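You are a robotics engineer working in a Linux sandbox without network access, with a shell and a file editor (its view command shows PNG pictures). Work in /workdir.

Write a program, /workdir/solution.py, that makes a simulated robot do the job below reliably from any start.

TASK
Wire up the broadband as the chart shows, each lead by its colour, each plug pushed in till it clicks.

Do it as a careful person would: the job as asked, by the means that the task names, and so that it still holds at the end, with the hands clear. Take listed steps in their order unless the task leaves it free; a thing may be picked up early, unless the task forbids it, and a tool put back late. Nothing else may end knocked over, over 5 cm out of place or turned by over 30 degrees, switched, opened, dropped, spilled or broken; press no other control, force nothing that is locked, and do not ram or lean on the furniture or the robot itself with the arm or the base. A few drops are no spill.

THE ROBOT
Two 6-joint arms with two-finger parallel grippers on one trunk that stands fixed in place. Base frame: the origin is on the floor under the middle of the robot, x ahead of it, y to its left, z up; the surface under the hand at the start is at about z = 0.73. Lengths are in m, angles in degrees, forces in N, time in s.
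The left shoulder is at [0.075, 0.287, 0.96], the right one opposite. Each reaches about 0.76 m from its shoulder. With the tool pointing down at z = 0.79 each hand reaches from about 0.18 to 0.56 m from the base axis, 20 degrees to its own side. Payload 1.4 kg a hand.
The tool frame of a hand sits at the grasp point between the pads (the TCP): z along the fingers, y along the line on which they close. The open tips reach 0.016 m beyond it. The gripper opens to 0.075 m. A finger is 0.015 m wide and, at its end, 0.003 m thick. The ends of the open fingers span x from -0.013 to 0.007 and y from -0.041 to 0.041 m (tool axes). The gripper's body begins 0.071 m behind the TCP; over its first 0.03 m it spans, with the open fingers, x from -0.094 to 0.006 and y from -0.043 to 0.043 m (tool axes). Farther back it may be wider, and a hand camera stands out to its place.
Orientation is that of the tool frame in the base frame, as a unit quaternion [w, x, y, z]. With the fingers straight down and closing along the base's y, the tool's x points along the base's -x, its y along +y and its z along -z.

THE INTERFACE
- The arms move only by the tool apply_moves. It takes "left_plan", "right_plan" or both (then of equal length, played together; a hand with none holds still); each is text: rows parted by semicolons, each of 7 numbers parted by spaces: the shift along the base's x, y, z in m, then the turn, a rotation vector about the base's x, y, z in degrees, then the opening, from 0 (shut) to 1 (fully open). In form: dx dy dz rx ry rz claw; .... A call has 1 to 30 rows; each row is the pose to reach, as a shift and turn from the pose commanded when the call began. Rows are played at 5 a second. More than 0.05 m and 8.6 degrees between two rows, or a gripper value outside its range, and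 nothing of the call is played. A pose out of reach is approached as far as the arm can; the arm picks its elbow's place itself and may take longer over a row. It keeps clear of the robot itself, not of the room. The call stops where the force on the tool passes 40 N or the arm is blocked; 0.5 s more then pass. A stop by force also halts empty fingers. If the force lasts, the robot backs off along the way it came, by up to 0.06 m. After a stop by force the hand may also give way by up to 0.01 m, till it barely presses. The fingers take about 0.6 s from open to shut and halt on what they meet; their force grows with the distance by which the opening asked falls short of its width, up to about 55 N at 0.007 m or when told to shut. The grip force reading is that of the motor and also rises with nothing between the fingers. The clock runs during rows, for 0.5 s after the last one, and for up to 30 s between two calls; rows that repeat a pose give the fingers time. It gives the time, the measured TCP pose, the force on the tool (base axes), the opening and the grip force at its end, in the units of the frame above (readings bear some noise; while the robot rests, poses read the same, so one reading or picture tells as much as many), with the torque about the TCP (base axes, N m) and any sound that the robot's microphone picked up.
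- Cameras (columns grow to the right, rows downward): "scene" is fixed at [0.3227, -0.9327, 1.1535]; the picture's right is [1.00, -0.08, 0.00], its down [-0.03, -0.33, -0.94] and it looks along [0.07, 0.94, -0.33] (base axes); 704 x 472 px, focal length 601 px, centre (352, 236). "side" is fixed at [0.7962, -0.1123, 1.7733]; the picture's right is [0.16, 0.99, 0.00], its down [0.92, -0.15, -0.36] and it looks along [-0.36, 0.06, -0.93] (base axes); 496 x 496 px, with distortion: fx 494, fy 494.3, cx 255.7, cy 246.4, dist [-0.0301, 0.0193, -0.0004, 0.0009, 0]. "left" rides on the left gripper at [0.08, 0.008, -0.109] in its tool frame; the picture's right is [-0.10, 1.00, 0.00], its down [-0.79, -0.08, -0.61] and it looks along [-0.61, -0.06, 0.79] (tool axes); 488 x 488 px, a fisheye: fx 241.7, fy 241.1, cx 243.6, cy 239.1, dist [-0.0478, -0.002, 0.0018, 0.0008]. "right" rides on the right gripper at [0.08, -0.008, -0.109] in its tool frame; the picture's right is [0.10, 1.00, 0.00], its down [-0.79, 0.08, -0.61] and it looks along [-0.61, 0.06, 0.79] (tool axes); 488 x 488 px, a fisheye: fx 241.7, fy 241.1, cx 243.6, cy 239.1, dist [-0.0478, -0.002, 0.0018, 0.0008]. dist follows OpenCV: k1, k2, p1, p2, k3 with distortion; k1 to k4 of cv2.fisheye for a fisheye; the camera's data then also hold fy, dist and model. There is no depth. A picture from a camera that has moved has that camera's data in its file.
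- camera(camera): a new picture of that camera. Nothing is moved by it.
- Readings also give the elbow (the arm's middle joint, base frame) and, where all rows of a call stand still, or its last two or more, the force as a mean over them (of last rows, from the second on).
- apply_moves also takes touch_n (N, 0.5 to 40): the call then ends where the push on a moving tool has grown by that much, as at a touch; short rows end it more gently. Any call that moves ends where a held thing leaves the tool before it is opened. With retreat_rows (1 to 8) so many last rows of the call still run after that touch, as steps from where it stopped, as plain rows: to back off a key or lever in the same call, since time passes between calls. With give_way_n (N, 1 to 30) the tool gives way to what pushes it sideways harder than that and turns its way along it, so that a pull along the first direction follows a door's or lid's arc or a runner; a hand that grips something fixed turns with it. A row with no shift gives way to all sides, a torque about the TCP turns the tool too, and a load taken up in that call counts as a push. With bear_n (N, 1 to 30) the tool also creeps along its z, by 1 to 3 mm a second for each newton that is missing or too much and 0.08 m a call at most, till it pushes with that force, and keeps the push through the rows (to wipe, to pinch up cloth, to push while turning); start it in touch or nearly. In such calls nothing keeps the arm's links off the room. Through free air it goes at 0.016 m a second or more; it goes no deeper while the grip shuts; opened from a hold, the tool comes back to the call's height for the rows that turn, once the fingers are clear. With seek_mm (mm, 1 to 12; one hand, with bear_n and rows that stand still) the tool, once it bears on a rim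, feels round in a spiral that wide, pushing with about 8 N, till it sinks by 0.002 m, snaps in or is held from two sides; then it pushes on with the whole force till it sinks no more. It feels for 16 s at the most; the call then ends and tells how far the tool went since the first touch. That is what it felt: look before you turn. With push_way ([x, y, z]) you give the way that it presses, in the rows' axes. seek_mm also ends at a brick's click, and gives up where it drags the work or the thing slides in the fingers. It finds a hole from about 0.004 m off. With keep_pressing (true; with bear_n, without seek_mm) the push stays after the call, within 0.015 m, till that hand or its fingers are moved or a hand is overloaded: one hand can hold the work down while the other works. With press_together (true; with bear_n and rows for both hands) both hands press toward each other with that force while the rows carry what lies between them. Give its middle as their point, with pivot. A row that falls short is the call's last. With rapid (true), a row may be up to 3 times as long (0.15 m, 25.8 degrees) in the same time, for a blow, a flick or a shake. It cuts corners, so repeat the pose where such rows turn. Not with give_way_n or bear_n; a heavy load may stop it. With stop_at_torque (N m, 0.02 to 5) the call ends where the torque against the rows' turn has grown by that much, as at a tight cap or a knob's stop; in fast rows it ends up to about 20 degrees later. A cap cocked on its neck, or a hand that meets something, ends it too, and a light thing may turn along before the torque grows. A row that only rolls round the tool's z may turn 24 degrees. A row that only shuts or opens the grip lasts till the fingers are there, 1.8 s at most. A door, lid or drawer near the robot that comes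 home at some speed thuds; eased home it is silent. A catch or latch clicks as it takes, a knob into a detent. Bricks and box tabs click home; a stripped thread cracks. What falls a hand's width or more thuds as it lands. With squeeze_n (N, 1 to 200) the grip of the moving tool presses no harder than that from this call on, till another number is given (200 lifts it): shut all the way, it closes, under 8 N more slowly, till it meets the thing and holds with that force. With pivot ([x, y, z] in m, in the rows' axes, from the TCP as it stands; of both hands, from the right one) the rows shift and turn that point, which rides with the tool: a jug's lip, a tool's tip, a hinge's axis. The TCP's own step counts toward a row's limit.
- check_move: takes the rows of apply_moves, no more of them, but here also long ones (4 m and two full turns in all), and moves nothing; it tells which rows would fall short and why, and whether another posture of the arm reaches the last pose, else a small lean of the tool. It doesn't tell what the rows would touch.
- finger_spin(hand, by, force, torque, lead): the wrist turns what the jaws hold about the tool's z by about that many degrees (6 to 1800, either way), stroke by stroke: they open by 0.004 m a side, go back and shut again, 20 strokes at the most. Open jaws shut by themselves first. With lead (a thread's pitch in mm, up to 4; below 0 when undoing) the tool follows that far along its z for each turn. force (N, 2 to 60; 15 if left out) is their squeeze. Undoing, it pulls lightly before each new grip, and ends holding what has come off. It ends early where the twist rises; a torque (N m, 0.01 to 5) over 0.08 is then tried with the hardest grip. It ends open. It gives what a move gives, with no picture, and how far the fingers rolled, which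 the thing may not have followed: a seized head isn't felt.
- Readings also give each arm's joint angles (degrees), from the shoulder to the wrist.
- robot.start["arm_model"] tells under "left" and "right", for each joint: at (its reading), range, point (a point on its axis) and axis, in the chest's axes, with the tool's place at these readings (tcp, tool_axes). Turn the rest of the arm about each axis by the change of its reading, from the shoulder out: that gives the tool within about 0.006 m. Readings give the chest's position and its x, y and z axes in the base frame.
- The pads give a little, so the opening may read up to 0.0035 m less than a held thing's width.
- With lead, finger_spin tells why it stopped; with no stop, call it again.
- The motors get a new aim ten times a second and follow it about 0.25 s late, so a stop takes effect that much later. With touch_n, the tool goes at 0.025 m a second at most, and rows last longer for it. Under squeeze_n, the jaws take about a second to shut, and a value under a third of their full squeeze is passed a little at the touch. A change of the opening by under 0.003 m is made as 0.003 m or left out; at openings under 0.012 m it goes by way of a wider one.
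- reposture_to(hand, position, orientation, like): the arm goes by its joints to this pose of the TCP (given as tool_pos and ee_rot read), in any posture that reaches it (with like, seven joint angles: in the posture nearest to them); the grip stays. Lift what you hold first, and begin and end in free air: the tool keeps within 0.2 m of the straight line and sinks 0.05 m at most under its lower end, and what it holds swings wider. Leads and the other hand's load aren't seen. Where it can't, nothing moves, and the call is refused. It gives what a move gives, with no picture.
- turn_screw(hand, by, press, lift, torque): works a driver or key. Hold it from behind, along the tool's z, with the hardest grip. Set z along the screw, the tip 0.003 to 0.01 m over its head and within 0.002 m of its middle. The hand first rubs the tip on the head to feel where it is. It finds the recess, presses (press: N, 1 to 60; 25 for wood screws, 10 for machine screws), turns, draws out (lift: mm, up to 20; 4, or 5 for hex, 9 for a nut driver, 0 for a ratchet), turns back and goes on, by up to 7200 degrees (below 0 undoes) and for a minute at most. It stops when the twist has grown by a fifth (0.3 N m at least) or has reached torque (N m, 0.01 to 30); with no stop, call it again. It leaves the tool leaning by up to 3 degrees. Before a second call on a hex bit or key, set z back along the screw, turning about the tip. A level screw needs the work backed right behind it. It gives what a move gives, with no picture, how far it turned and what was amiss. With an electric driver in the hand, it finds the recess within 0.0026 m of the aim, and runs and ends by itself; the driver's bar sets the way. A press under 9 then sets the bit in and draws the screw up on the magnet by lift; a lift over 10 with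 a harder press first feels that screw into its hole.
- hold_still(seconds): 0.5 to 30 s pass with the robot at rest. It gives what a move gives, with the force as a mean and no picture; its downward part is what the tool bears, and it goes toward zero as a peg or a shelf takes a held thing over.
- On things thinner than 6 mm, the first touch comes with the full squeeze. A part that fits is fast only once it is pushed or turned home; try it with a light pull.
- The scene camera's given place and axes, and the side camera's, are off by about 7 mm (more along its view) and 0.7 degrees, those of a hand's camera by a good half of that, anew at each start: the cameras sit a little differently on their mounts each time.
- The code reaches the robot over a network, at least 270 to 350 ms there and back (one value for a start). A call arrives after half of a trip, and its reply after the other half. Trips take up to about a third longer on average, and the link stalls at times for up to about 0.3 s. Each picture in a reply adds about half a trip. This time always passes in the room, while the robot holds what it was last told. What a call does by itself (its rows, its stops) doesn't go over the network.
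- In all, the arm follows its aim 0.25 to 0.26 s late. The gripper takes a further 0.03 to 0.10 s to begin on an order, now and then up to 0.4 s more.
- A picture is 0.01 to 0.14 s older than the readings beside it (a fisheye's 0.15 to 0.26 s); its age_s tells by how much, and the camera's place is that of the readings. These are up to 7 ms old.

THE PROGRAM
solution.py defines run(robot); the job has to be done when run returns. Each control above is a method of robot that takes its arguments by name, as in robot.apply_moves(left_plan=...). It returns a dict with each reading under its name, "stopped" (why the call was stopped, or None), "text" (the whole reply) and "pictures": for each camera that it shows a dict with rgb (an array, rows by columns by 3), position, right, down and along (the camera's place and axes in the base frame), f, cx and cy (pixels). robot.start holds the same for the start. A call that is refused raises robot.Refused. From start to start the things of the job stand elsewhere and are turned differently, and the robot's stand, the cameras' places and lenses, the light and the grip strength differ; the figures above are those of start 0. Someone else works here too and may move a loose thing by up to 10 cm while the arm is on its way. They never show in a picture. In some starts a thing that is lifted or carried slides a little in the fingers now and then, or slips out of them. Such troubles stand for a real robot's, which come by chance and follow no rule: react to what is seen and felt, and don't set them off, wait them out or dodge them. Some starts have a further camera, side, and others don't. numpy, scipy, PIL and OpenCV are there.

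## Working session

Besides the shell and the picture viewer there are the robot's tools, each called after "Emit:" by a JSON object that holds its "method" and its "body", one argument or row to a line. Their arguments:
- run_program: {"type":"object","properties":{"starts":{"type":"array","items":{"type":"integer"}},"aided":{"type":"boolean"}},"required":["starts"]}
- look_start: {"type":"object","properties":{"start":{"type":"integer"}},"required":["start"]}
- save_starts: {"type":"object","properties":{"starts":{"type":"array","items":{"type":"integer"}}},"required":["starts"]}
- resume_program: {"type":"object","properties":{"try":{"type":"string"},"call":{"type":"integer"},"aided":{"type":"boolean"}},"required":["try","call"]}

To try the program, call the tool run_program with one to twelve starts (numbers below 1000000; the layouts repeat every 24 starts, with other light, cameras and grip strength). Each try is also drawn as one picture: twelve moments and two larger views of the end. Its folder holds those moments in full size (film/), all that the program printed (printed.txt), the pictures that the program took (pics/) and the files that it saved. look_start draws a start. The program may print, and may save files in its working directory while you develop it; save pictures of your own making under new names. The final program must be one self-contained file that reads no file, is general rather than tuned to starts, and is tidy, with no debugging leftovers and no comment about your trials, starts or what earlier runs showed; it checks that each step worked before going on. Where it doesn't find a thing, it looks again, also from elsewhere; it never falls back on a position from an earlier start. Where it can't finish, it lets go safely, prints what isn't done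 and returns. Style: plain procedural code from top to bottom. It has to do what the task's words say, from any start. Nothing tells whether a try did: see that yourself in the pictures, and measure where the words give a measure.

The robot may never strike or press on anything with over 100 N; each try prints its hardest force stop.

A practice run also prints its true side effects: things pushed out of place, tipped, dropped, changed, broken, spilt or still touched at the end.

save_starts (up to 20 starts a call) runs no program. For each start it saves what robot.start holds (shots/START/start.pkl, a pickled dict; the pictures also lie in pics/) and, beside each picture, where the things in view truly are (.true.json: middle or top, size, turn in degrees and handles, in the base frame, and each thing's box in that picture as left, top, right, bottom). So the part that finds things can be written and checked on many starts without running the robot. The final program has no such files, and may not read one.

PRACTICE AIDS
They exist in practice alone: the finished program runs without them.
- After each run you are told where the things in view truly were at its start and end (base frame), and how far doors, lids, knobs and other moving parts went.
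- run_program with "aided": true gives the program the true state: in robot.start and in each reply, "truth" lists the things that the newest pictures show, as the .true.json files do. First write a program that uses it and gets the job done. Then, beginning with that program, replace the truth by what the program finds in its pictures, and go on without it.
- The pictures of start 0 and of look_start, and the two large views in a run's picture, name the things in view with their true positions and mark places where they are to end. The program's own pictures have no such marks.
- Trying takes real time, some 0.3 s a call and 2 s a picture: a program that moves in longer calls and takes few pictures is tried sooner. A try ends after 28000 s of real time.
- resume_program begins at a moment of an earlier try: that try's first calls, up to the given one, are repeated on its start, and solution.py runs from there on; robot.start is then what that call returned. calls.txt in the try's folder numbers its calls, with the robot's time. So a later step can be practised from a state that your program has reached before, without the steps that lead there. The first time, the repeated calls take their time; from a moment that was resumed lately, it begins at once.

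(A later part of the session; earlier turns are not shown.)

```bash
cd /workdir && cat src/10_geom.py src/40_arm.py src/50_plugs.py src/55_held.py
```

```text
# ---------------------------------------------------------------- geometry and pictures

def pose(position=(0, 0, 0), turn=(0, 0, 0)):
    """Pose from a position and a rotation vector."""
    out = np.eye(4)
    out[:3, :3] = cv2.Rodrigues(np.radians(np.array(turn, float)))[0]
    out[:3, 3] = position
    return out


def turn_of(frame):
    return Rotation.from_matrix(frame[:3, :3]).as_rotvec(degrees=True)


def inverse(frame):
    return np.linalg.inv(frame)


def carry(frame, points):
    return np.asarray(points, float) @ frame[:3, :3].T + frame[:3, 3]


def unit(vectors):
    return vectors / (np.linalg.norm(vectors, axis=-1, keepdims=True) + 1e-12)


def nudged(frame, step, pivot=None):
    """The frame shifted by step[:3] and turned by step[3:] about the pivot (its own origin if none is given)."""
    pivot = frame[:3, 3] if pivot is None else pivot
    return pose(pivot + step[:3], step[3:]) @ pose(-pivot) @ frame


def lens(picture, points):
    """Pixels of points given in a fisheye camera's own frame."""
    x, y, z = points[..., 0], points[..., 1], points[..., 2]
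    radius = np.sqrt(x * x + y * y) + 1e-9
    angle = np.minimum(np.arctan2(radius, z), 1.5)
    k, square = [float(v) for v in picture['dist']], angle * angle
    scale = angle * (1 + square * (k[0] + square * (k[1] + square * (k[2] + square * k[3])))) / radius
    return np.stack([picture['f'] * scale * x + picture['cx'], picture['fy'] * scale * y + picture['cy']], -1)


def project(picture, camera, points):
    return lens(picture, (np.asarray(points, float) - camera[:3, 3]) @ camera[:3, :3])


def rays(picture, pixels):
    """Unit rays, in the camera's own frame, through the pixels."""
    x = (pixels[..., 0] - picture['cx']) / picture['f']
    y = (pixels[..., 1] - picture['cy']) / picture['fy']
    radius = np.hypot(x, y) + 1e-9
    k, angle = picture['dist'], radius
    for _ in range(6):
        square = angle * angle
        angle = radius / (1 + square * (k[0] + square * (k[1] + square * (k[2] + square * k[3]))))
    return np.stack([np.sin(angle) * x / radius, np.sin(angle) * y / radius, np.cos(angle)], -1)


def sample(image, pixels, how=cv2.INTER_LINEAR):
    """Image values at a two-dimensional array of pixels; zero outside the image."""
    return cv2.remap(image, pixels.astype(np.float32), None, how)


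def blurred(image, sigma):
    return cv2.GaussianBlur(image, (0, 0), sigma)


def prepared(picture):
    """The picture with the forms of it that the searches below work on."""
    rgb = picture['rgb'].astype(np.float32)
    rows, columns = np.indices(rgb.shape[:2])
    inside = np.hypot(columns - picture['cx'], rows - picture['cy']) < LENS_RADIUS
    log = np.log(blurred(rgb, 0.8) + 12)
    tint = np.dstack([log.mean(2), log[..., 0] - log[..., 1], log[..., 1] - log[..., 2]])
    return dict(picture, colour=rgb, grey=rgb.mean(2), tint=tint, inside=inside)


def peak_offset(before, at, after):
    """Where the parabola through three neighbouring values has its top."""
    return np.clip(0.5 * (before - after) / np.minimum(before - 2 * at + after, -1e-9), -1, 1)


def find_edges(picture, camera, points, tangents, reach, image, signed):
    """Looks across each model edge for the strongest step; gives its pixel, the normal and the step's size."""
    pixels = project(picture, camera, points)
    along = unit(project(picture, camera, points + 0.1 * tangents) - pixels)
    normals = np.stack([along[:, 1], -along[:, 0]], 1)
    offsets = np.arange(-reach - 1, reach + 1.01, 0.25)
    lines = pixels[:, None] + normals[:, None] * offsets[:, None]
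    profile = sum(sample(image, lines + side * along[:, None], cv2.INTER_CUBIC) for side in (-1, 0, 1)) / 3
    profile = profile.reshape(len(points), len(offsets), -1)
    level = np.sqrt(np.abs(profile[:, 8:] + profile[:, :-8]).mean(2) + 10)
    change = profile[:, 8:] - profile[:, :-8]
    if signed:
        step = change.mean(2) / level
    else:
        step = np.sqrt(change.mean(2) ** 2 + 6 * change.var(2)) / level
    best, index = step.argmax(1), np.arange(len(points))
    inner = np.clip(best, 1, step.shape[1] - 2)
    offset = offsets[4:-4][inner] + 0.25 * peak_offset(*(step[index, inner + k] for k in (-1, 0, 1)))
    return pixels + normals * offset[:, None], normals, np.where(best == inner, step[index, inner], 0)


def solve(residuals, start, spread, softness, rounds=6):
    """Robust least squares, with a prior of the given spread about zero; also gives the covariance."""
    values, prior = np.array(start, float), np.diag(1 / np.square(np.array(spread, float)))
    for _ in range(rounds):
        errors = residuals(values)
        slopes = np.array([residuals(values + 0.01 * e) - errors for e in np.eye(len(values))]).T / 0.01
        weighted = slopes.T / (1 + (errors / softness) ** 2)
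        information = weighted @ slopes + prior
        values = values - np.linalg.solve(information, weighted @ errors + prior @ values)
    return values, np.linalg.inv(information)



# ---------------------------------------------------------------- the arms' geometry

def difference(a, b):
    """The shift and turn that take pose b to pose a."""
    return np.r_[a[:3, 3] - b[:3, 3], turn_of(a @ inverse(b))]


def arm_model(start, hand):
    """The arm's six joints and its tool in the base frame, at the start's readings."""
    model = start['arm_model'][hand]
    chest = pose(np.array(start['chest position']) * 1000)
    chest[:3, :3] = np.transpose(start['chest axes'])
    tool = pose(np.array(model['tcp']) * 1000, Rotation.from_matrix(np.transpose(model['tool_axes'])).as_rotvec(degrees=True))
    return {'at': np.array(model['at'])[JOINTS], 'range': np.array(model['range'])[JOINTS], 'tool': chest @ tool,
            'axes': unit(np.array(model['axis'])[JOINTS] @ chest[:3, :3].T),
            'points': carry(chest, np.array(model['point'])[JOINTS] * 1000)}


def arm_pose(model, angles):
    """The tool's pose at these joint angles, and how a degree of each joint shifts and turns it."""
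    frame, axes, points = np.eye(4), [], []
    for axis, point, change in zip(model['axes'], model['points'], angles - model['at']):
        axes.append(frame[:3, :3] @ axis)
        points.append(carry(frame, point))
        frame = frame @ pose(point, axis * change) @ pose(-point)
    tool = frame @ model['tool']
    return tool, np.c_[np.radians(np.cross(axes, tool[:3, 3] - np.array(points))), axes].T


def arm_angles(model, tool, offsets=0):
    """Joint angles for a pose of the tool, and how many degrees they keep from the limits (below zero: out of reach)."""
    angles = model['at'].copy()
    low, high = model['range'].T
    for _ in range(40):
        reached, slopes = arm_pose(model, angles + offsets)
        error = difference(tool, reached)
        if np.abs(error).max() < 0.01:
            return angles, min((angles - low).min(), (high - angles).min(), angles[2] - BENT_ELBOW)
        step = np.linalg.solve(slopes.T @ slopes + 0.002 * np.eye(6), slopes.T @ error)
        angles = np.clip(angles + step * min(1, 20 / np.abs(step).max()), low - 15, high + 15)
    return angles, -15


def tilted(pitch, yaw=0):
    """The tool with its fingers pointing down and, by the pitch, ahead; they close across the heading."""
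    return pose(turn=(0, 0, yaw)) @ pose(turn=(0, 180 - pitch, 0))


# ---------------------------------------------------------------- plugs on the table

def lead_likeness(change):
    """By colour, how much pixels look like that lead (1) and not like the table (0), from their change of tint."""
    light, red, yellow = np.moveaxis(change, -1, 0)
    raw = {'red': (red - 0.5 * np.maximum(yellow, 0)) / 0.9, 'yellow': yellow, 'blue': -(red + 1.2 * yellow) / 1.1}
    coloured = np.clip(4 * np.max(list(raw.values()), 0) - 0.9, 0, 1)
    raw['white'] = (light + 1.5 * np.clip(red - yellow, -0.1, 0.2)) / 0.62 * (1 - coloured)
    raw['black'] = (-light + 1.5 * np.clip(red - yellow, -0.1, 0.15) - 0.1) / 0.95 * (1 - coloured)
    return {colour: np.clip(2 * value - 0.5, 0, 1).astype(np.float32) for colour, value in raw.items()}


def table_map(view, middle, half, cell):
    """The table about a point as seen from above: where it is in view, and where it looks like each lead."""
    xs, ys = (m + np.arange(-h, h + 0.01, cell) for m, h in zip(middle[:2], half))
    points = np.stack(np.broadcast_arrays(xs[:, None], ys[None], PLUG_LEVEL), -1)
    pixels = project(view['picture'], view['camera'], points)
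    seen = sample((view['picture']['inside'] & ~view['hidden']).astype(np.float32), pixels) > 0.99
    seen &= (points[..., 0] < BOXES['board'][0] - 1) | (np.abs(points[..., 1]) > BOXES['board'][3] + 15)
    tint = sample(view['picture']['tint'], pixels)
    usual = np.median(tint[seen], 0) if seen.any() else np.zeros(3)
    tint[~seen] = usual
    coded = np.clip((tint - usual) * 100 + 128.5, 0, 255).astype(np.uint8)
    table = (cv2.medianBlur(coded, 2 * int(35 / cell) + 1) - 128.0) / 100 + usual
    return {'corner': points[0, 0, :2], 'cell': cell, 'seen': seen, 'eye': view['camera'][:3, 3], **lead_likeness(tint - table)}


def ring(x, radius):
    angles = np.radians(np.arange(0, 360, 30))
    return np.c_[np.full(12, x), radius * np.cos(angles), radius * np.sin(angles)]


def block(x, width, height, chamfer=0):
    return np.array([[x, a * (width / 2 - p), b * (height / 2 - q)]
                     for a in (-1, 1) for b in (-1, 1) for p, q in ((0, chamfer), (chamfer, 0))])


def plug_parts(kind):
    """A plug's convex parts, by their corners."""
    width, height, length, *nose = PLUGS[kind]
    return {'nose': np.r_[ring(0, nose[0] / 2), ring(length, nose[0] / 2)] if kind == 'barrel' else np.r_[block(0, *nose), block(length, *nose)],
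            'body': np.r_[block(-0.3, width, height, 0.6), block(0.3 - BODY, width, height, 0.6)],
            'boot': np.r_[ring(-BODY, 4.3), ring(-BODY - BOOT, 2.9)],
            'cord': np.r_[ring(-BODY - BOOT, 2.2), ring(-BODY - BOOT - 12, 2.2)]}


def lying(kind, x, y, heading):
    """The pose of a plug that lies flat with its body's middle at x, y."""
    return pose((x, y, PLUGS[kind][1] / 2), (0, 0, heading)) @ pose((BODY / 2, 0, 0))


def middle_of(plug):
    return carry(plug, [-BODY / 2, 0, 0])


def heading_of(frame):
    return np.degrees(np.arctan2(frame[1, 0], frame[0, 0]))


def plug_pattern(table, colour, kind, place, heading):
    """How a lying plug shows on the map, centred on its body: positive on the plug, negative just round it."""
    cell, eye = table['cell'], table['eye']
    half, parts, shapes = int(48 / cell), plug_parts(kind), {}
    parts['top'] = parts['body'][parts['body'][:, 2] > 0]
    parts['ahead'] = np.r_[ring(PLUGS[kind][2] + 5, 4), ring(PLUGS[kind][2] + 16, 4)]
    for name, corners in parts.items():
        points = carry(lying(kind, *place, heading), corners) - eye
        flat = eye[:2] + points[:, :2] * (PLUG_LEVEL - eye[2]) / np.minimum(points[:, 2:], -1)
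        canvas = np.zeros((6 * half + 3, 6 * half + 3), np.uint8)
        hull = cv2.convexHull(np.round((((flat - place) / cell + half) * 3 + 1)[:, ::-1] * 16).astype(np.int32))
        shapes[name] = cv2.fillConvexPoly(canvas, hull, 1, shift=4)
    white = colour == 'white'
    pattern = -1.0 * (cv2.distanceTransform(1 - (shapes['body'] | shapes['boot']), cv2.DIST_L2, 3) < 3 * 3.5 / cell)
    pattern[shapes['ahead'] > 0] = -0.5
    pattern[cv2.dilate(shapes['nose'] * white | shapes['cord'], np.ones((3, 3)), iterations=int(3 / cell)) > 0] = 0
    for name, weight in (('cord', 0.5), ('body', 0.1 if white else 0.7), ('boot', 1), ('top', 1)):
        pattern[shapes[name] > 0] = weight
    return cv2.resize(pattern.astype(np.float32), (2 * half + 1,) * 2, interpolation=cv2.INTER_AREA)


def match_plug(table, colour, kind, place, headings, reach):
    """The best fit of a lying plug within reach of a place: its score (1 at best) and its pose."""
    cell, best = table['cell'], (-1, None)
    evidence = (2 * table[colour] - 1) * table['seen']
    size = 2 * (int(48 / cell) + int(reach / cell) + 1) + 1
    centre = np.round((np.array(place) - table['corner']) / cell)
    window = cv2.warpAffine(evidence, np.c_[np.eye(2), size // 2 - centre[::-1]], (size, size))
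    for heading in headings:
        pattern = plug_pattern(table, colour, kind, np.array(place), heading)
        score = cv2.matchTemplate(window, pattern, cv2.TM_CCORR) / np.abs(pattern).sum()
        row, column = np.array(np.unravel_index(score[1:-1, 1:-1].argmax(), score[1:-1, 1:-1].shape)) + 1
        if score[row, column] > best[0]:
            shift = np.array([row + peak_offset(*score[row - 1:row + 2, column]),
                              column + peak_offset(*score[row, column - 1:column + 2])]) - len(score) // 2
            best = (score[row, column], lying(kind, *(table['corner'] + (centre + shift) * cell), heading))
    return best


def refit_plug(table, colour, kind, plug, reach):
    """Fits a plug anew near where it was thought to lie."""
    for turns in (np.arange(-16, 17, 4), np.arange(-3, 4, 1)):
        score, plug = match_plug(table, colour, kind, middle_of(plug)[:2], heading_of(plug) + turns, reach)
        reach = 2
    return score, plug


def find_plugs(table, colour, kinds):
    """The plugs of one colour that lie on the map, the likeliest first: score, kind and pose."""
    depth = cv2.distanceTransform(((table[colour] > 0.5) & table['seen']).astype(np.uint8), cv2.DIST_L2, 5) * table['cell']
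    depth, found = blurred(depth, 2 / table['cell']), []
    for _ in range(5):
        row, column = np.unravel_index(depth.argmax(), depth.shape)
        if depth[row, column] < 3.3:
            break
        cv2.circle(depth, (int(column), int(row)), int(19 / table['cell']), 0, -1)
        _, rough = match_plug(table, colour, kinds[0], table['corner'] + np.array([row, column]) * table['cell'], range(0, 360, 15), 9)
        ends = [refit_plug(table, colour, kinds[0], way, 6) for way in (rough, nudged(rough, np.array([0, 0, 0, 0, 0, 180]), middle_of(rough)))]
        rough = max(ends, key=lambda fit: fit[0])[1]
        fits = [(*refit_plug(table, colour, kind, rough, 4), kind) for kind in kinds]
        score, plug, kind = max(fits, key=lambda fit: fit[0])
        if all(np.linalg.norm(middle_of(plug) - middle_of(other[2])) > 10 for other in found):
            found.append((score, kind, plug, [fit[0] for fit in fits]))
    return sorted(found, key=lambda fit: -fit[0])


# ---------------------------------------------------------------- a plug seen from behind

def cross_edges(view, kind, plug):
    """Seen from behind, a plug's cross edges lie at angles about its y axis through the camera. Gives the camera's
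    place in the plug's frame, angles, and at each how plain an edge there is over the middle and beside the boot."""
    width, height = PLUGS[kind][:2]
    camera = inverse(plug) @ view['camera']
    eye = camera[:3, 3]
    corners = np.array([[-BODY, height / 2], [0, height / 2 + 1]]) - eye[::2]
    rear, front = np.arctan2(corners[:, 1], corners[:, 0])
    angles = np.arange(rear - 0.3, front + 0.2, 0.0008)
    reach = np.interp(angles, [rear, max(front, rear + 0.01)], np.linalg.norm(corners, axis=1))
    plainness = []
    for across in (np.linspace(-1, 1, 9) * (width / 2 - 2.5), np.outer([-1, 1], np.linspace(3.9, width / 2 - 1.2, 4)).ravel()):
        points = np.stack(np.broadcast_arrays((eye[0] + reach * np.cos(angles))[:, None], across,
                                              (eye[2] + reach * np.sin(angles))[:, None]), -1)
        strip = np.sqrt(np.abs(sample(view['picture']['colour'], project(view['picture'], camera, points), cv2.INTER_CUBIC)) + 5)
        steps = np.gradient(gaussian_filter1d(strip, 4, axis=0), axis=0) * 10
        step = (np.median(steps, 1) + steps.mean(1)) / 2
        size = np.sqrt(step.mean(1) ** 2 + 4 * step.var(1))
        plainness.append(np.log1p(size / 0.15))
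    return eye, angles, *plainness


def fit_from_behind(view, kind, plug, steps, spread):
    """The likeliest of the given steps (ahead, up, nose down) of a plug about its middle, and how well it fits."""
    width, height, length, _, nose_height = PLUGS[kind]
    eye, angles, middle, sides = cross_edges(view, kind, plug)
    ahead, up, turn = steps.T[..., None] * [[[1]], [[1]], [[np.pi / 180]]]

    def angle_of(x, z):
        x = np.array(x, float) + BODY / 2
        return np.arctan2(up - x * np.sin(turn) + z * np.cos(turn) - eye[2], ahead - BODY / 2 + x * np.cos(turn) + z * np.sin(turn) - eye[0])

    top = height / 2 - ROUNDING
    nose, front, rear, bottom = angle_of([length, -ROUNDING, ROUNDING - BODY, ROUNDING - BODY], np.array([nose_height / 2, top, top, -top])).T
    shown = np.clip((front - rear) / 0.02, 0, 1)
    score = (np.interp(np.maximum(front, rear), angles, middle) + np.interp(bottom, angles, sides)
             + shown * (np.interp(rear, angles, middle) - 0.7)
             + 0.5 * np.clip((nose - np.maximum(front, rear)) / 0.012, 0, 1) * (np.interp(nose, angles, middle) - 1.2))
    for low, high, plainness, weight in ((rear, front, middle, np.clip((front - rear) / 0.02 - 1, 0, 1)), (bottom, rear, sides, 0.6)):
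        inside = np.interp(np.linspace(low + 0.014, high - 0.014, 12), angles, plainness)
        score -= weight * (inside.max(0) + inside.mean(0) - 1) / 2
    best = np.argmax(score - 0.4 * np.log1p(np.square(steps / spread).sum(1)))
    return plug @ nudged(np.eye(4), np.array([steps[best, 0], 0, steps[best, 1], 0, steps[best, 2], 0]), np.array([-BODY / 2, 0, 0])), score[best]


def fit_held(view, kind, plug, spread=(2, 0.7, 2)):
    """Where a plug sits between the fingers, from where it was thought to sit, and how well that fits."""
    grid = np.stack(np.meshgrid(np.arange(-6, 6.1, 1), np.arange(-6, 6.1, 0.2), np.arange(-30, 30.1, 1)), -1)
    return fit_from_behind(view, kind, plug, grid.reshape(-1, 3), spread)
```

```bash
cd /workdir && for s in 1 2; do echo "#### $s"; grep -E "WIRE|RESULT|PRESS|HOME|Traceback" runs/015_start$s/log.txt | cut -c1-190; done
```

```text
#### 1
[32 47s] ==== WIRE white ('DRIVE', 'USB') [ -75. -248.] 2
[55 82s] PRESS USB-C False travel 9.6 20 went [4.79 2.13 0.64] true nose (array([-5. , -0.8,  0. ]), array([0., 0.]))
[56 87s] PRESS USB-C True travel 0.0 28 went [ 6.29 -0.43  0.44] true nose None
[59 90s] HOME? ('DRIVE', 'USB') [-0.5  6.5] true-est nose [-0.5   0.2  -0.39] pitch/yaw [1. 0.]
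[59 90s] ==== RESULT white ('DRIVE', 'USB') home
[59 90s] ==== WIRE black ('BACKUP', '12 V') [ -95. -286.] 6
[84 127s] PRESS barrel True travel 12.3 20 went [11.19 -0.22  1.11] true nose (array([-1.5, -1. , -1. ]), array([0., 0.]))
[87 130s] HOME? ('BACKUP', '12 V') [0.   5.79] true-est nose [-0.    0.    0.42] pitch/yaw [-1.  0.]
[87 130s] ==== RESULT black ('BACKUP', '12 V') home
[87 130s] ==== WIRE white ('BACKUP', 'USB') [ -76. -153.] 0
[111 167s] PRESS USB-A False travel 11.9 20 went [ 9.9  -1.24  5.84] true nose (array([-10.26,   0.  ,  -8.81]), array([2., 0.]))
[112 171s] PRESS USB-A False travel 0.0 28 went [-20.81   5.65  -7.17] true nose None
[131 197s] PRESS USB-A False travel 10.9 20 went [ 4.05 -0.04  2.22] true nose (array([-3.94,  0.  ,  0.62]), array([-14.,   0.]))
[132 201s] PRESS USB-A False travel 0.0 28 went [-7.8   1.64 -4.12] true nose None
[143 217s] PRESS USB-A False travel 10.8 20 went [ 3.9   1.22 -2.24] true nose (array([-3.42, -1.  , -6.17]), array([-7.,  0.]))
[144 222s] PRESS USB-A False travel 0.0 28 went [-13.47   4.18  -8.12] true nose None
[156 239s] PRESS USB-A False travel 11.4 20 went [ 1.25  0.68 -2.04] true nose (array([-0.26,  1.  , -8.19]), array([-2.,  0.]))
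[157 243s] PRESS USB-A False travel 0.0 28 went [-19.49   4.98  -8.17] true nose None
[164 256s] ==== RESULT white ('BACKUP', 'USB') no click
[164 256s] ==== WIRE black ('FIBRE', 'POWER') [-111. -191.] 7
[197 304s] PRESS barrel False travel 11.6 20 went [10.15 -1.7  -2.6 ] true nose (array([-3.5,  1.3,  3. ]), array([0., 0.]))
[198 308s] PRESS barrel True travel 0.0 28 went [ 3.61 -2.47  0.15] true nose None
[201 311s] HOME? ('FIBRE', 'POWER') [-0.5   5.11] true-est nose [0.  0.3 0. ] pitch/yaw [0. 0.]
[201 311s] ==== RESULT black ('FIBRE', 'POWER') home
[201 311s] ==== WIRE blue ('DRIVE', 'LAN') [-113.  135.] 7
[219 344s] PRESS RJ45 True travel 14.9 20 went [15.03  0.79  0.49] true nose (array([-2.25,  0.2 , -0.44]), array([1., 0.]))
[222 347s] HOME? ('DRIVE', 'LAN') [-0.5   5.76] true-est nose [0.75 0.2  0.  ] pitch/yaw [0. 0.]
[222 347s] ==== RESULT blue ('DRIVE', 'LAN') home
[222 347s] ==== WIRE blue ('ROUTER', 'LAN') [-120.  156.] 87
[248 389s] PRESS RJ45 True travel 14.2 20 went [15.11 -0.52 -0.  ] true nose (array([-2.25,  0.  ,  0.  ]), array([0., 0.]))
[251 392s] HOME? ('ROUTER', 'LAN') [0.5  6.07] true-est nose [-0.25  0.    0.44] pitch/yaw [-1.  0.]
[251 392s] ==== RESULT blue ('ROUTER', 'LAN') home
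[251 392s] ==== WIRE red ('ROUTER', 'PHONE') [-130.  276.] -9
[280 437s] PRESS RJ45 True travel 14.3 20 went [13.31  0.47  0.5 ] true nose (array([-1.25,  0.  ,  0.  ]), array([0., 0.]))
[283 440s] HOME? ('ROUTER', 'PHONE') [0.25 5.16] true-est nose [-0.25  0.    0.  ] pitch/yaw [0. 0.]
[283 440s] ==== RESULT red ('ROUTER', 'PHONE') home
[283 440s] ==== WIRE yellow ('ROUTER', 'WAN') [-139.   73.] 36
[311 482s] PRESS RJ45 False travel 15.9 20 went [11.71  0.82  2.52] true nose (array([-2.25,  0.  , -1.  ]), array([0., 0.]))
[312 486s] PRESS RJ45 True travel 0.0 28 went [3.51 1.1  0.19] true nose None
[315 490s] HOME? ('ROUTER', 'WAN') [-0.75  5.96] true-est nose [-0.27  0.    0.12] pitch/yaw [2. 0.]
[315 490s] ==== RESULT yellow ('ROUTER', 'WAN') home
[315 490s] ==== WIRE red ('TELEPHONE', 'LINE') [-113.  370.] -9
[345 534s] PRESS RJ45 True travel 15.7 20 went [13.32  0.38  1.33] true nose (array([-1.25,  0.  , -1.  ]), array([0., 0.]))
[348 537s] HOME? ('TELEPHONE', 'LINE') [0.5  5.43] true-est nose [-0.25  0.    0.  ] pitch/yaw [0. 0.]
[348 537s] ==== RESULT red ('TELEPHONE', 'LINE') home
[348 537s] ==== WIRE yellow ('FIBRE', 'LAN') [-83.  -5.] 34
[381 588s] PRESS RJ45 False travel 15.0 20 went [ 4.96  0.65 -1.51] true nose (array([-3.25,  0.3 , -1.  ]), array([0., 0.]))
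[382 592s] PRESS RJ45 False travel 0.0 28 went [-7.11 -6.45 -0.59] true nose None
[403 620s] PRESS RJ45 False travel 14.5 20 went [ 4.54  0.37 -2.4 ] true nose (array([-3.25,  1.3 ,  2.44]), array([-1.,  0.]))
[404 624s] PRESS RJ45 False travel 0.0 28 went [-9.05 -6.68 -2.13] true nose None
[420 646s] PRESS RJ45 False travel 14.8 20 went [7.33 0.07 2.51] true nose (array([-3.25,  0.3 , -0.56]), array([-1.,  0.]))
[421 650s] PRESS RJ45 True travel 0.0 28 went [ 8.68 -0.35 -0.51] true nose None
[424 653s] HOME? ('FIBRE', 'LAN') [0.75 5.01] true-est nose [-0.25  0.74  0.  ] pitch/yaw [0. 1.]
[424 653s] ==== RESULT yellow ('FIBRE', 'LAN') home
[424 653s] ==== WIRE white ('BACKUP', 'USB') [ -70. -340.] 0
[447 694s] PRESS USB-A True travel 10.5 20 went [ 8.99  0.64 -0.57] true nose (array([-0.25, -1.  ,  0.  ]), array([0., 0.]))
[450 698s] HOME? ('BACKUP', 'USB') [1.25 3.57] true-est nose [0.75 0.   0.41] pitch/yaw [-1.  0.]
[450 698s] ==== RESULT white ('BACKUP', 'USB') home
#### 2
[32 48s] ==== WIRE black ('FIBRE', 'POWER') [ -68. -275.] -7
[60 92s] PRESS barrel True travel 12.5 20 went [11.3  -0.21  1.43] true nose (array([-1.5 , -1.12, -1.  ]), array([ 0., -1.]))
[63 96s] HOME? ('FIBRE', 'POWER') [-0.75  4.7 ] true-est nose [-0.    0.3   0.42] pitch/yaw [-1.  0.]
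[63 96s] ==== RESULT black ('FIBRE', 'POWER') home
[63 96s] ==== WIRE black ('BACKUP', '12 V') [ -74. -339.] -89
[88 138s] PRESS barrel True travel 12.2 20 went [10.16  1.67  1.05] true nose (array([-0.5, -1. , -1. ]), array([0., 0.]))
[91 142s] HOME? ('BACKUP', '12 V') [-0.25  5.97] true-est nose [0. 0. 0.] pitch/yaw [0. 0.]
[91 142s] ==== RESULT black ('BACKUP', '12 V') home
[91 142s] ==== WIRE white ('DRIVE', 'USB') [-154. -178.] -35
[116 182s] PRESS USB-C False travel 9.8 20 went [ 5.12 -0.18  1.13] true nose (array([-5. , -0.8,  0. ]), array([0., 0.]))
[117 186s] PRESS USB-C False travel 0.0 28 went [-19.58  -0.66  -7.04] true nose None
[136 213s] PRESS USB-C False travel 9.5 20 went [6.64 0.13 0.82] true nose (array([-5. , -0.8,  0. ]), array([0., 0.]))
[137 217s] PRESS USB-C True travel 0.0 28 went [ 4.63  0.81 -0.04] true nose None
[140 220s] HOME? ('DRIVE', 'USB') [-2.   6.5] true-est nose [-0.51  0.2   0.21] pitch/yaw [2. 0.]
[140 220s] ==== RESULT white ('DRIVE', 'USB') home
[140 220s] ==== WIRE white ('BACKUP', 'USB') [ -92. -104.] -39
[169 264s] PRESS USB-A False travel 11.6 20 went [9.56 6.25 0.3 ] true nose (array([-2.29, -0.41, -1.78]), array([-3., -1.]))
[170 271s] PRESS USB-A False travel 0.0 28 went [ 1.49 -0.87  1.14] true nose None
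[188 296s] PRESS USB-A False travel 10.9 20 went [ 9.14 -0.04  1.82] true nose (array([-4.61, -0.4 , -4.04]), array([10., -1.]))
[189 303s] PRESS USB-A False travel 0.0 28 went [ 1.82  0.7  -0.13] true nose None
[192 308s] ==== RESULT white ('BACKUP', 'USB') lost
[201 323s] ==== WIRE blue ('DRIVE', 'LAN') [-61.  68.] 5
[227 367s] PRESS RJ45 False travel 15.3 20 went [13.35  0.12  0.87] true nose (array([-4.25, -1.8 ,  0.  ]), array([0., 0.]))
[228 372s] PRESS RJ45 False travel 0.0 28 went [-1.   -0.1   1.02] true nose None
[247 399s] PRESS RJ45 False travel 15.6 20 went [12.11  0.98  0.77] true nose (array([-4.28, -0.8 , -1.32]), array([3., 0.]))
[248 403s] PRESS RJ45 False travel 0.0 28 went [0.22 0.02 0.82] true nose None
[262 424s] PRESS RJ45 False travel 15.4 20 went [12.34  1.18  2.46] true nose (array([-4.28, -0.8 , -3.32]), array([3., 0.]))
[263 429s] PRESS RJ45 False travel 0.0 28 went [ 1.7  -0.83 -0.01] true nose None
[272 444s] PRESS RJ45 False travel 15.9 20 went [ 5.55  0.71 -0.89] true nose (array([-5.27,  1.2 , -0.88]), array([2., 0.]))
[273 448s] PRESS RJ45 False travel 0.0 28 went [-21.99  -3.38  -8.83] true nose None
[294 477s] PRESS RJ45 False travel 12.3 20 went [ 1.77 -1.84 -7.06] true nose (array([-1.27, -1.8 ,  1.12]), array([2., 0.]))
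[295 481s] PRESS RJ45 False travel 0.0 28 went [-16.03  -1.92  -6.39] true nose None
[312 506s] PRESS RJ45 False travel 15.7 20 went [14.11  0.45 -1.42] true nose (array([-4.27, -0.8 ,  1.12]), array([2., 0.]))
[313 510s] PRESS RJ45 False travel 0.0 28 went [0.03 0.21 0.71] true nose None
[328 532s] PRESS RJ45 False travel 14.8 20 went [12.91  0.17  3.16] true nose (array([-3.25, -0.8 , -3.  ]), array([0., 0.]))
[329 537s] PRESS RJ45 True travel 0.0 28 went [-2.11  0.32  0.28] true nose None
[332 540s] HOME? ('DRIVE', 'LAN') [5.25 6.19] true-est nose [-6.27  0.32  0.  ] pitch/yaw [ 0. -2.]
[332 540s] ==== RESULT blue ('DRIVE', 'LAN') home
[332 540s] ==== WIRE blue ('ROUTER', 'LAN') [-72. 152.] 34
[365 591s] PRESS RJ45 False travel 15.4 20 went [ 8.29 -0.59  0.96] true nose (array([-3.25, -1.  ,  0.  ]), array([0., 0.]))
[366 598s] PRESS RJ45 True travel 0.0 28 went [ 7.98  1.83 -0.02] true nose None
[369 601s] HOME? ('ROUTER', 'LAN') [-0.75  6.47] true-est nose [-0.25  0.   -0.44] pitch/yaw [1. 0.]
[369 601s] ==== RESULT blue ('ROUTER', 'LAN') home
[369 601s] ==== WIRE red ('ROUTER', 'PHONE') [-152.  291.] 7
[388 635s] PRESS RJ45 True travel 15.2 20 went [14.42 -0.76  1.29] true nose (array([-2.25,  1.  , -1.  ]), array([0., 0.]))
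[391 638s] HOME? ('ROUTER', 'PHONE') [-0.75  5.77] true-est nose [-0.25  0.    0.  ] pitch/yaw [0. 0.]
[391 638s] ==== RESULT red ('ROUTER', 'PHONE') home
[391 638s] ==== WIRE red ('TELEPHONE', 'LINE') [-165.  386.] 8
[425 690s] PRESS RJ45 True travel 15.3 20 went [14.74  0.55  1.08] true nose (array([-2.25,  0.  , -0.56]), array([-1.,  0.]))
[428 693s] HOME? ('TELEPHONE', 'LINE') [-1.   5.8] true-est nose [-0.25  0.   -0.44] pitch/yaw [1. 0.]
[428 693s] ==== RESULT red ('TELEPHONE', 'LINE') home
[428 693s] ==== WIRE yellow ('ROUTER', 'WAN') [-146.   72.] 26
[430 696s] ==== RESULT yellow ('ROUTER', 'WAN') lost
[439 710s] ==== WIRE yellow ('FIBRE', 'LAN') [-109.  -19.] 25
[470 759s] PRESS RJ45 False travel 15.7 20 went [ 7.89 -1.06  1.47] true nose (array([-3.25, -2.7 ,  0.  ]), array([0., 0.]))
[471 763s] PRESS RJ45 True travel 0.0 28 went [ 9.27  0.48 -0.04] true nose None
[474 766s] HOME? ('FIBRE', 'LAN') [-1.    5.75] true-est nose [-0.27  0.74  0.12] pitch/yaw [2. 1.]
[474 766s] ==== RESULT yellow ('FIBRE', 'LAN') home
[474 766s] ==== WIRE white ('BACKUP', 'USB') [-108. -280.] 123
[477 772s] ==== RESULT white ('BACKUP', 'USB') lost
[486 786s] ==== WIRE yellow ('ROUTER', 'WAN') [-148.   99.] 55
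[506 821s] PRESS RJ45 False travel 14.2 20 went [2.7  1.3  0.38] true nose (array([-2.25,  1.  , -1.  ]), array([0., 0.]))
[507 825s] PRESS RJ45 False travel 0.0 28 went [-13.98   6.18  -6.41] true nose None
[519 843s] PRESS RJ45 False travel 14.9 20 went [6.55 0.15 0.78] true nose (array([-3.25,  0.  ,  0.  ]), array([0., 0.]))
[520 848s] PRESS RJ45 True travel 0.0 28 went [ 8.95  0.27 -0.39] true nose None
[523 851s] HOME? ('ROUTER', 'WAN') [-1.25  6.72] true-est nose [-0.25  0.    0.56] pitch/yaw [1. 0.]
[523 851s] ==== RESULT yellow ('ROUTER', 'WAN') home
[541 878s] ==== WIRE white ('BACKUP', 'USB') [-110. -278.] 126
[544 882s] ==== RESULT white ('BACKUP', 'USB') lost
[571 924s] ==== WIRE white ('BACKUP', 'USB') [-111. -277.] 126
[574 928s] ==== RESULT white ('BACKUP', 'USB') lost
[601 970s] ==== WIRE white ('BACKUP', 'USB') [-109. -279.] 123
[604 974s] ==== RESULT white ('BACKUP', 'USB') lost
[631 1016s] ==== WIRE white ('BACKUP', 'USB') [-111. -277.] 126
[634 1021s] ==== RESULT white ('BACKUP', 'USB') lost
```

View /workdir/runs/015_start1/film.png

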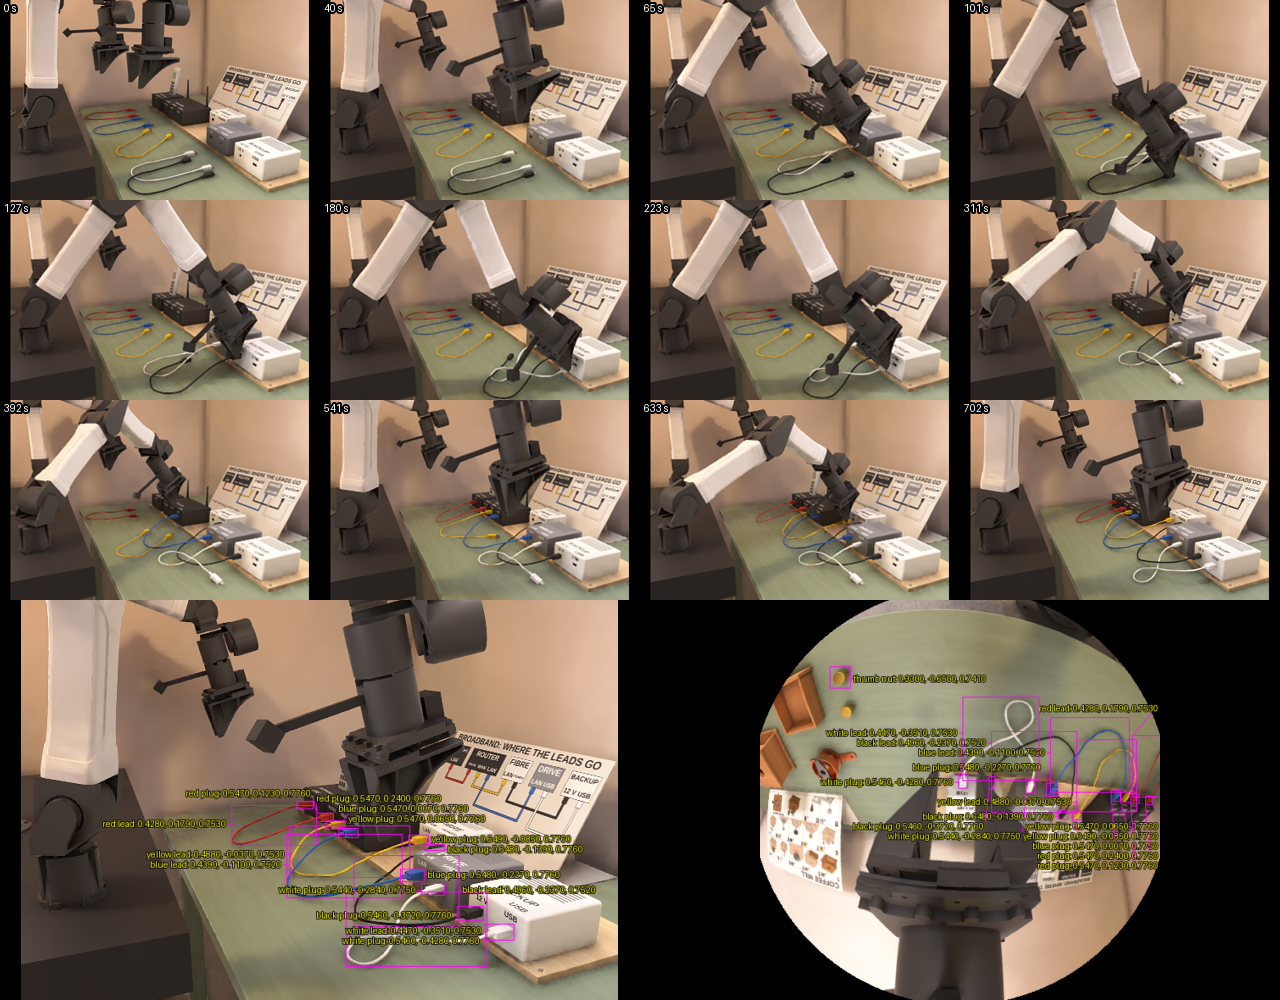

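```bash
cd /workdir && for s in 4 7; do echo "#### $s"; grep -E "RESULT|PRESS|HOME|Traceback" runs/015_start$s/log.txt | sed 's/array//g' | cut -c1-170; done
```

```text
#### 4
[64 93s] PRESS RJ45 True travel 16.9 20 went [14.05 -1.01  2.71] true nose (([-3.25,  1.  , -2.  ]), ([0., 0.]))
[67 96s] HOME? ('ROUTER', 'PHONE') [-0.5   6.17] true-est nose [-0.25  0.   -0.44] pitch/yaw [1. 0.]
[67 96s] ==== RESULT red ('ROUTER', 'PHONE') home
[95 136s] PRESS RJ45 False travel 15.0 20 went [11.38  1.11  1.09] true nose (([-2.25,  0.  ,  0.  ]), ([0., 0.]))
[96 141s] PRESS RJ45 True travel 0.0 28 went [3.78 0.22 0.33] true nose None
[99 144s] HOME? ('ROUTER', 'WAN') [-1.5   6.62] true-est nose [-0.27  0.    0.12] pitch/yaw [2. 0.]
[99 144s] ==== RESULT yellow ('ROUTER', 'WAN') home
[123 182s] PRESS RJ45 True travel 14.8 20 went [14.4   0.35  1.58] true nose (([-1.25, -0.7 , -1.  ]), ([0., 0.]))
[126 185s] HOME? ('FIBRE', 'LAN') [-0.25  5.36] true-est nose [-0.25  0.3   0.  ] pitch/yaw [0. 0.]
[126 185s] ==== RESULT yellow ('FIBRE', 'LAN') home
[154 226s] PRESS USB-C True travel 9.7 20 went [12.31  1.37  2.49] true nose (([-6. , -0.8, -2. ]), ([0., 0.]))
[157 229s] HOME? ('DRIVE', 'USB') [-0.75  6.48] true-est nose [-0.5  0.2  0. ] pitch/yaw [0. 0.]
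[157 229s] ==== RESULT white ('DRIVE', 'USB') home
[188 275s] PRESS barrel True travel 12.5 20 went [11.56 -1.42  2.91] true nose (([-1.5,  0.3, -3. ]), ([0., 0.]))
[191 278s] HOME? ('FIBRE', 'POWER') [-0.75  5.02] true-est nose [0.  0.3 0. ] pitch/yaw [0. 0.]
[191 278s] ==== RESULT black ('FIBRE', 'POWER') home
[217 321s] PRESS barrel True travel 12.9 20 went [10.5   0.23  1.52] true nose (([-1.5,  0. , -2. ]), ([0., 0.]))
[220 324s] HOME? ('BACKUP', '12 V') [-0.75  5.37] true-est nose [0. 0. 0.] pitch/yaw [0. 0.]
[220 324s] ==== RESULT black ('BACKUP', '12 V') home
[247 366s] PRESS USB-A True travel 11.2 20 went [11.92  0.73  0.63] true nose (([-4.25,  0.  ,  0.  ]), ([0., 0.]))
[250 369s] HOME? ('BACKUP', 'USB') [0.25 3.95] true-est nose [-0.25  0.   -0.41] pitch/yaw [1. 0.]
[250 369s] ==== RESULT white ('BACKUP', 'USB') home
[268 400s] PRESS RJ45 True travel 16.0 20 went [14.95 -0.01  1.58] true nose (([-2.25, -0.8 , -1.  ]), ([0., 0.]))
[271 403s] HOME? ('DRIVE', 'LAN') [-1.    4.67] true-est nose [-0.25  0.2  -0.44] pitch/yaw [1. 0.]
[271 403s] ==== RESULT blue ('DRIVE', 'LAN') home
[302 449s] PRESS RJ45 True travel 15.3 20 went [15.02 -1.08  0.65] true nose (([-2.25,  1.  ,  0.  ]), ([0., 0.]))
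[305 452s] HOME? ('TELEPHONE', 'LINE') [-0.25  6.38] true-est nose [-0.25  0.    0.  ] pitch/yaw [0. 0.]
[305 452s] ==== RESULT red ('TELEPHONE', 'LINE') home
[338 504s] PRESS RJ45 True travel 15.4 20 went [15.48 -0.7   0.2 ] true nose (([-2.25,  0.  , -1.  ]), ([0., 0.]))
[341 507s] HOME? ('ROUTER', 'LAN') [0.25 5.23] true-est nose [-0.25  0.    0.  ] pitch/yaw [0. 0.]
[341 507s] ==== RESULT blue ('ROUTER', 'LAN') home
#### 7
[56 84s] PRESS USB-C True travel 10.1 20 went [9.79 0.25 1.16] true nose (([-3. ,  0.2, -1. ]), ([0., 0.]))
[59 87s] HOME? ('DRIVE', 'USB') [-0.75  6.6 ] true-est nose [-0.5   0.2  -0.39] pitch/yaw [1. 0.]
[59 87s] ==== RESULT white ('DRIVE', 'USB') home
[83 126s] PRESS barrel True travel 12.7 20 went [11.98 -0.23  0.65] true nose (([-2.5,  0. , -1. ]), ([0., 0.]))
[86 129s] HOME? ('BACKUP', '12 V') [-0.75  4.96] true-est nose [0. 0. 0.] pitch/yaw [0. 0.]
[86 129s] ==== RESULT black ('BACKUP', '12 V') home
[118 178s] PRESS barrel True travel 13.4 20 went [12.9   0.91  3.87] true nose (([-2.5, -0.7, -4. ]), ([0., 0.]))
[121 181s] HOME? ('FIBRE', 'POWER') [-1.    4.68] true-est nose [0.  0.3 0. ] pitch/yaw [0. 0.]
[121 181s] ==== RESULT black ('FIBRE', 'POWER') home
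[148 222s] PRESS USB-A False travel 11.7 20 went [13.2  -0.01  2.48] true nose (([-10.38,  -1.  ,  -2.57]), ([-6.,  0.]))
[149 227s] PRESS USB-A False travel 0.0 28 went [0.08 0.53 0.24] true nose None
[167 252s] PRESS USB-A False travel 10.4 20 went [ 8.97 -1.96  4.14] true nose (([-9.38, -1.  , -0.57]), ([-6.,  0.]))
[168 256s] PRESS USB-A False travel 0.0 28 went [-16.59   3.95  -8.29] true nose None
[175 268s] PRESS USB-A False travel 11.6 20 went [11.97  0.48  2.12] true nose (([-10.6 ,   0.  ,  -2.96]), ([-10.,   0.]))
[176 274s] PRESS USB-A False travel 0.0 28 went [0.08 0.12 0.11] true nose None
[191 296s] PRESS USB-A False travel 11.4 20 went [12.45  0.38  0.73] true nose (([-10.68,   2.  ,  -1.56]), ([-11.,   0.]))
[192 302s] PRESS USB-A False travel 0.0 28 went [ 0.45 -2.36  0.37] true nose None
[200 315s] PRESS USB-A False travel 10.2 20 went [ 8.42 -1.97  1.41] true nose (([-10.38,  -2.  ,  -3.57]), ([-6.,  0.]))
[201 320s] PRESS USB-A False travel 0.0 28 went [-12.61   3.19  -4.46] true nose None
[217 342s] PRESS USB-A False travel 11.2 20 went [11.57  0.26  5.69] true nose (([-12.25,   0.  ,  -3.59]), ([-1.,  0.]))
[218 347s] PRESS USB-A True travel 0.0 28 went [ 8.93  1.67 -2.04] true nose None
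[221 350s] HOME? ('BACKUP', 'USB') [0.   3.38] true-est nose [-0.26  0.   -0.19] pitch/yaw [-2.  0.]
[221 350s] ==== RESULT white ('BACKUP', 'USB') home
[245 390s] PRESS RJ45 True travel 15.9 20 went [13.8  -0.23  0.77] true nose (([-1.25,  1.2 , -1.  ]), ([0., 0.]))
[248 393s] HOME? ('DRIVE', 'LAN') [0.   5.55] true-est nose [0.75 0.2  0.  ] pitch/yaw [0. 0.]
[248 393s] ==== RESULT blue ('DRIVE', 'LAN') home
[269 436s] PRESS RJ45 True travel 14.9 20 went [14.53 -0.19  1.54] true nose (([-2.25,  1.  , -1.  ]), ([0., 0.]))
[272 439s] HOME? ('ROUTER', 'LAN') [-0.75  6.61] true-est nose [-0.25  0.   -0.44] pitch/yaw [1. 0.]
[272 439s] ==== RESULT blue ('ROUTER', 'LAN') home
[295 476s] PRESS RJ45 True travel 15.4 20 went [16.15 -1.33  0.75] true nose (([-4.25,  1.  , -1.  ]), ([0., 0.]))
[298 479s] HOME? ('ROUTER', 'PHONE') [0.   6.71] true-est nose [-0.25  0.    0.  ] pitch/yaw [0. 0.]
[298 479s] ==== RESULT red ('ROUTER', 'PHONE') home
[330 526s] PRESS RJ45 True travel 14.3 20 went [15.03 -0.09 -1.11] true nose (([-3.25,  1.44,  1.  ]), ([0., 1.]))
[333 529s] HOME? ('TELEPHONE', 'LINE') [0.5  6.43] true-est nose [-0.25  0.44  0.  ] pitch/yaw [0. 1.]
[333 529s] ==== RESULT red ('TELEPHONE', 'LINE') home
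[365 576s] PRESS RJ45 False travel 15.1 20 went [11.9  -0.28  0.93] true nose (([-1.25,  0.  , -1.  ]), ([0., 0.]))
[366 580s] PRESS RJ45 False travel 0.0 28 went [-0.37 -2.63  1.31] true nose None
[387 610s] PRESS RJ45 False travel 15.6 20 went [8.97 0.14 2.29] true nose (([-2.31,  0.  , -2.76]), ([4., 0.]))
[388 614s] PRESS RJ45 False travel 0.0 28 went [-0.09 -1.38  1.01] true nose None
[409 643s] PRESS RJ45 False travel 16.0 20 went [12.77  0.01  3.36] true nose (([-2.25,  0.  , -3.44]), ([1., 0.]))
[410 648s] PRESS RJ45 False travel 0.0 28 went [-0.42 -1.61  1.11] true nose None
[431 677s] PRESS RJ45 False travel 15.8 20 went [12.1  -0.78  1.98] true nose (([-2.25,  1.  , -1.44]), ([1., 0.]))
[432 681s] PRESS RJ45 False travel 0.0 28 went [-0.06 -1.48  0.38] true nose None
[451 707s] PRESS RJ45 False travel 15.2 20 went [11.12  1.01  2.01] true nose (([-1.25, -1.  , -1.44]), ([1., 0.]))
[452 712s] PRESS RJ45 False travel 0.0 28 went [ 0.1  -0.75  0.47] true nose None
[473 740s] PRESS RJ45 False travel 15.3 20 went [11.27 -0.23 -0.23] true nose (([-2.25,  0.  ,  0.56]), ([1., 0.]))
[474 745s] PRESS RJ45 False travel 0.0 28 went [ 0.65 -0.87  0.54] true nose None
[495 774s] PRESS RJ45 False travel 15.7 20 went [ 2.59 -0.53 -3.6 ] true nose (([-2.31,  0.  , -5.76]), ([4., 0.]))
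[496 778s] PRESS RJ45 False travel 0.0 28 went [-16.1   -1.63  -6.89] true nose None
[502 789s] ==== RESULT yellow ('ROUTER', 'WAN') no click
[532 834s] PRESS RJ45 True travel 15.0 20 went [14.17 -0.83  1.21] true nose (([-2.25,  1.3 , -1.  ]), ([0., 0.]))
[535 837s] HOME? ('FIBRE', 'LAN') [0.25 5.74] true-est nose [-0.25  0.3   0.  ] pitch/yaw [0. 0.]
[535 837s] ==== RESULT yellow ('FIBRE', 'LAN') home
[568 886s] PRESS RJ45 True travel 13.2 20 went [14.5  -0.49 -1.26] true nose (([-1.25,  2.  ,  2.  ]), ([0., 0.]))
[571 890s] HOME? ('ROUTER', 'WAN') [-0.5  7.7] true-est nose [-0.25  0.    0.  ] pitch/yaw [0. 0.]
[571 890s] ==== RESULT yellow ('ROUTER', 'WAN') home
```

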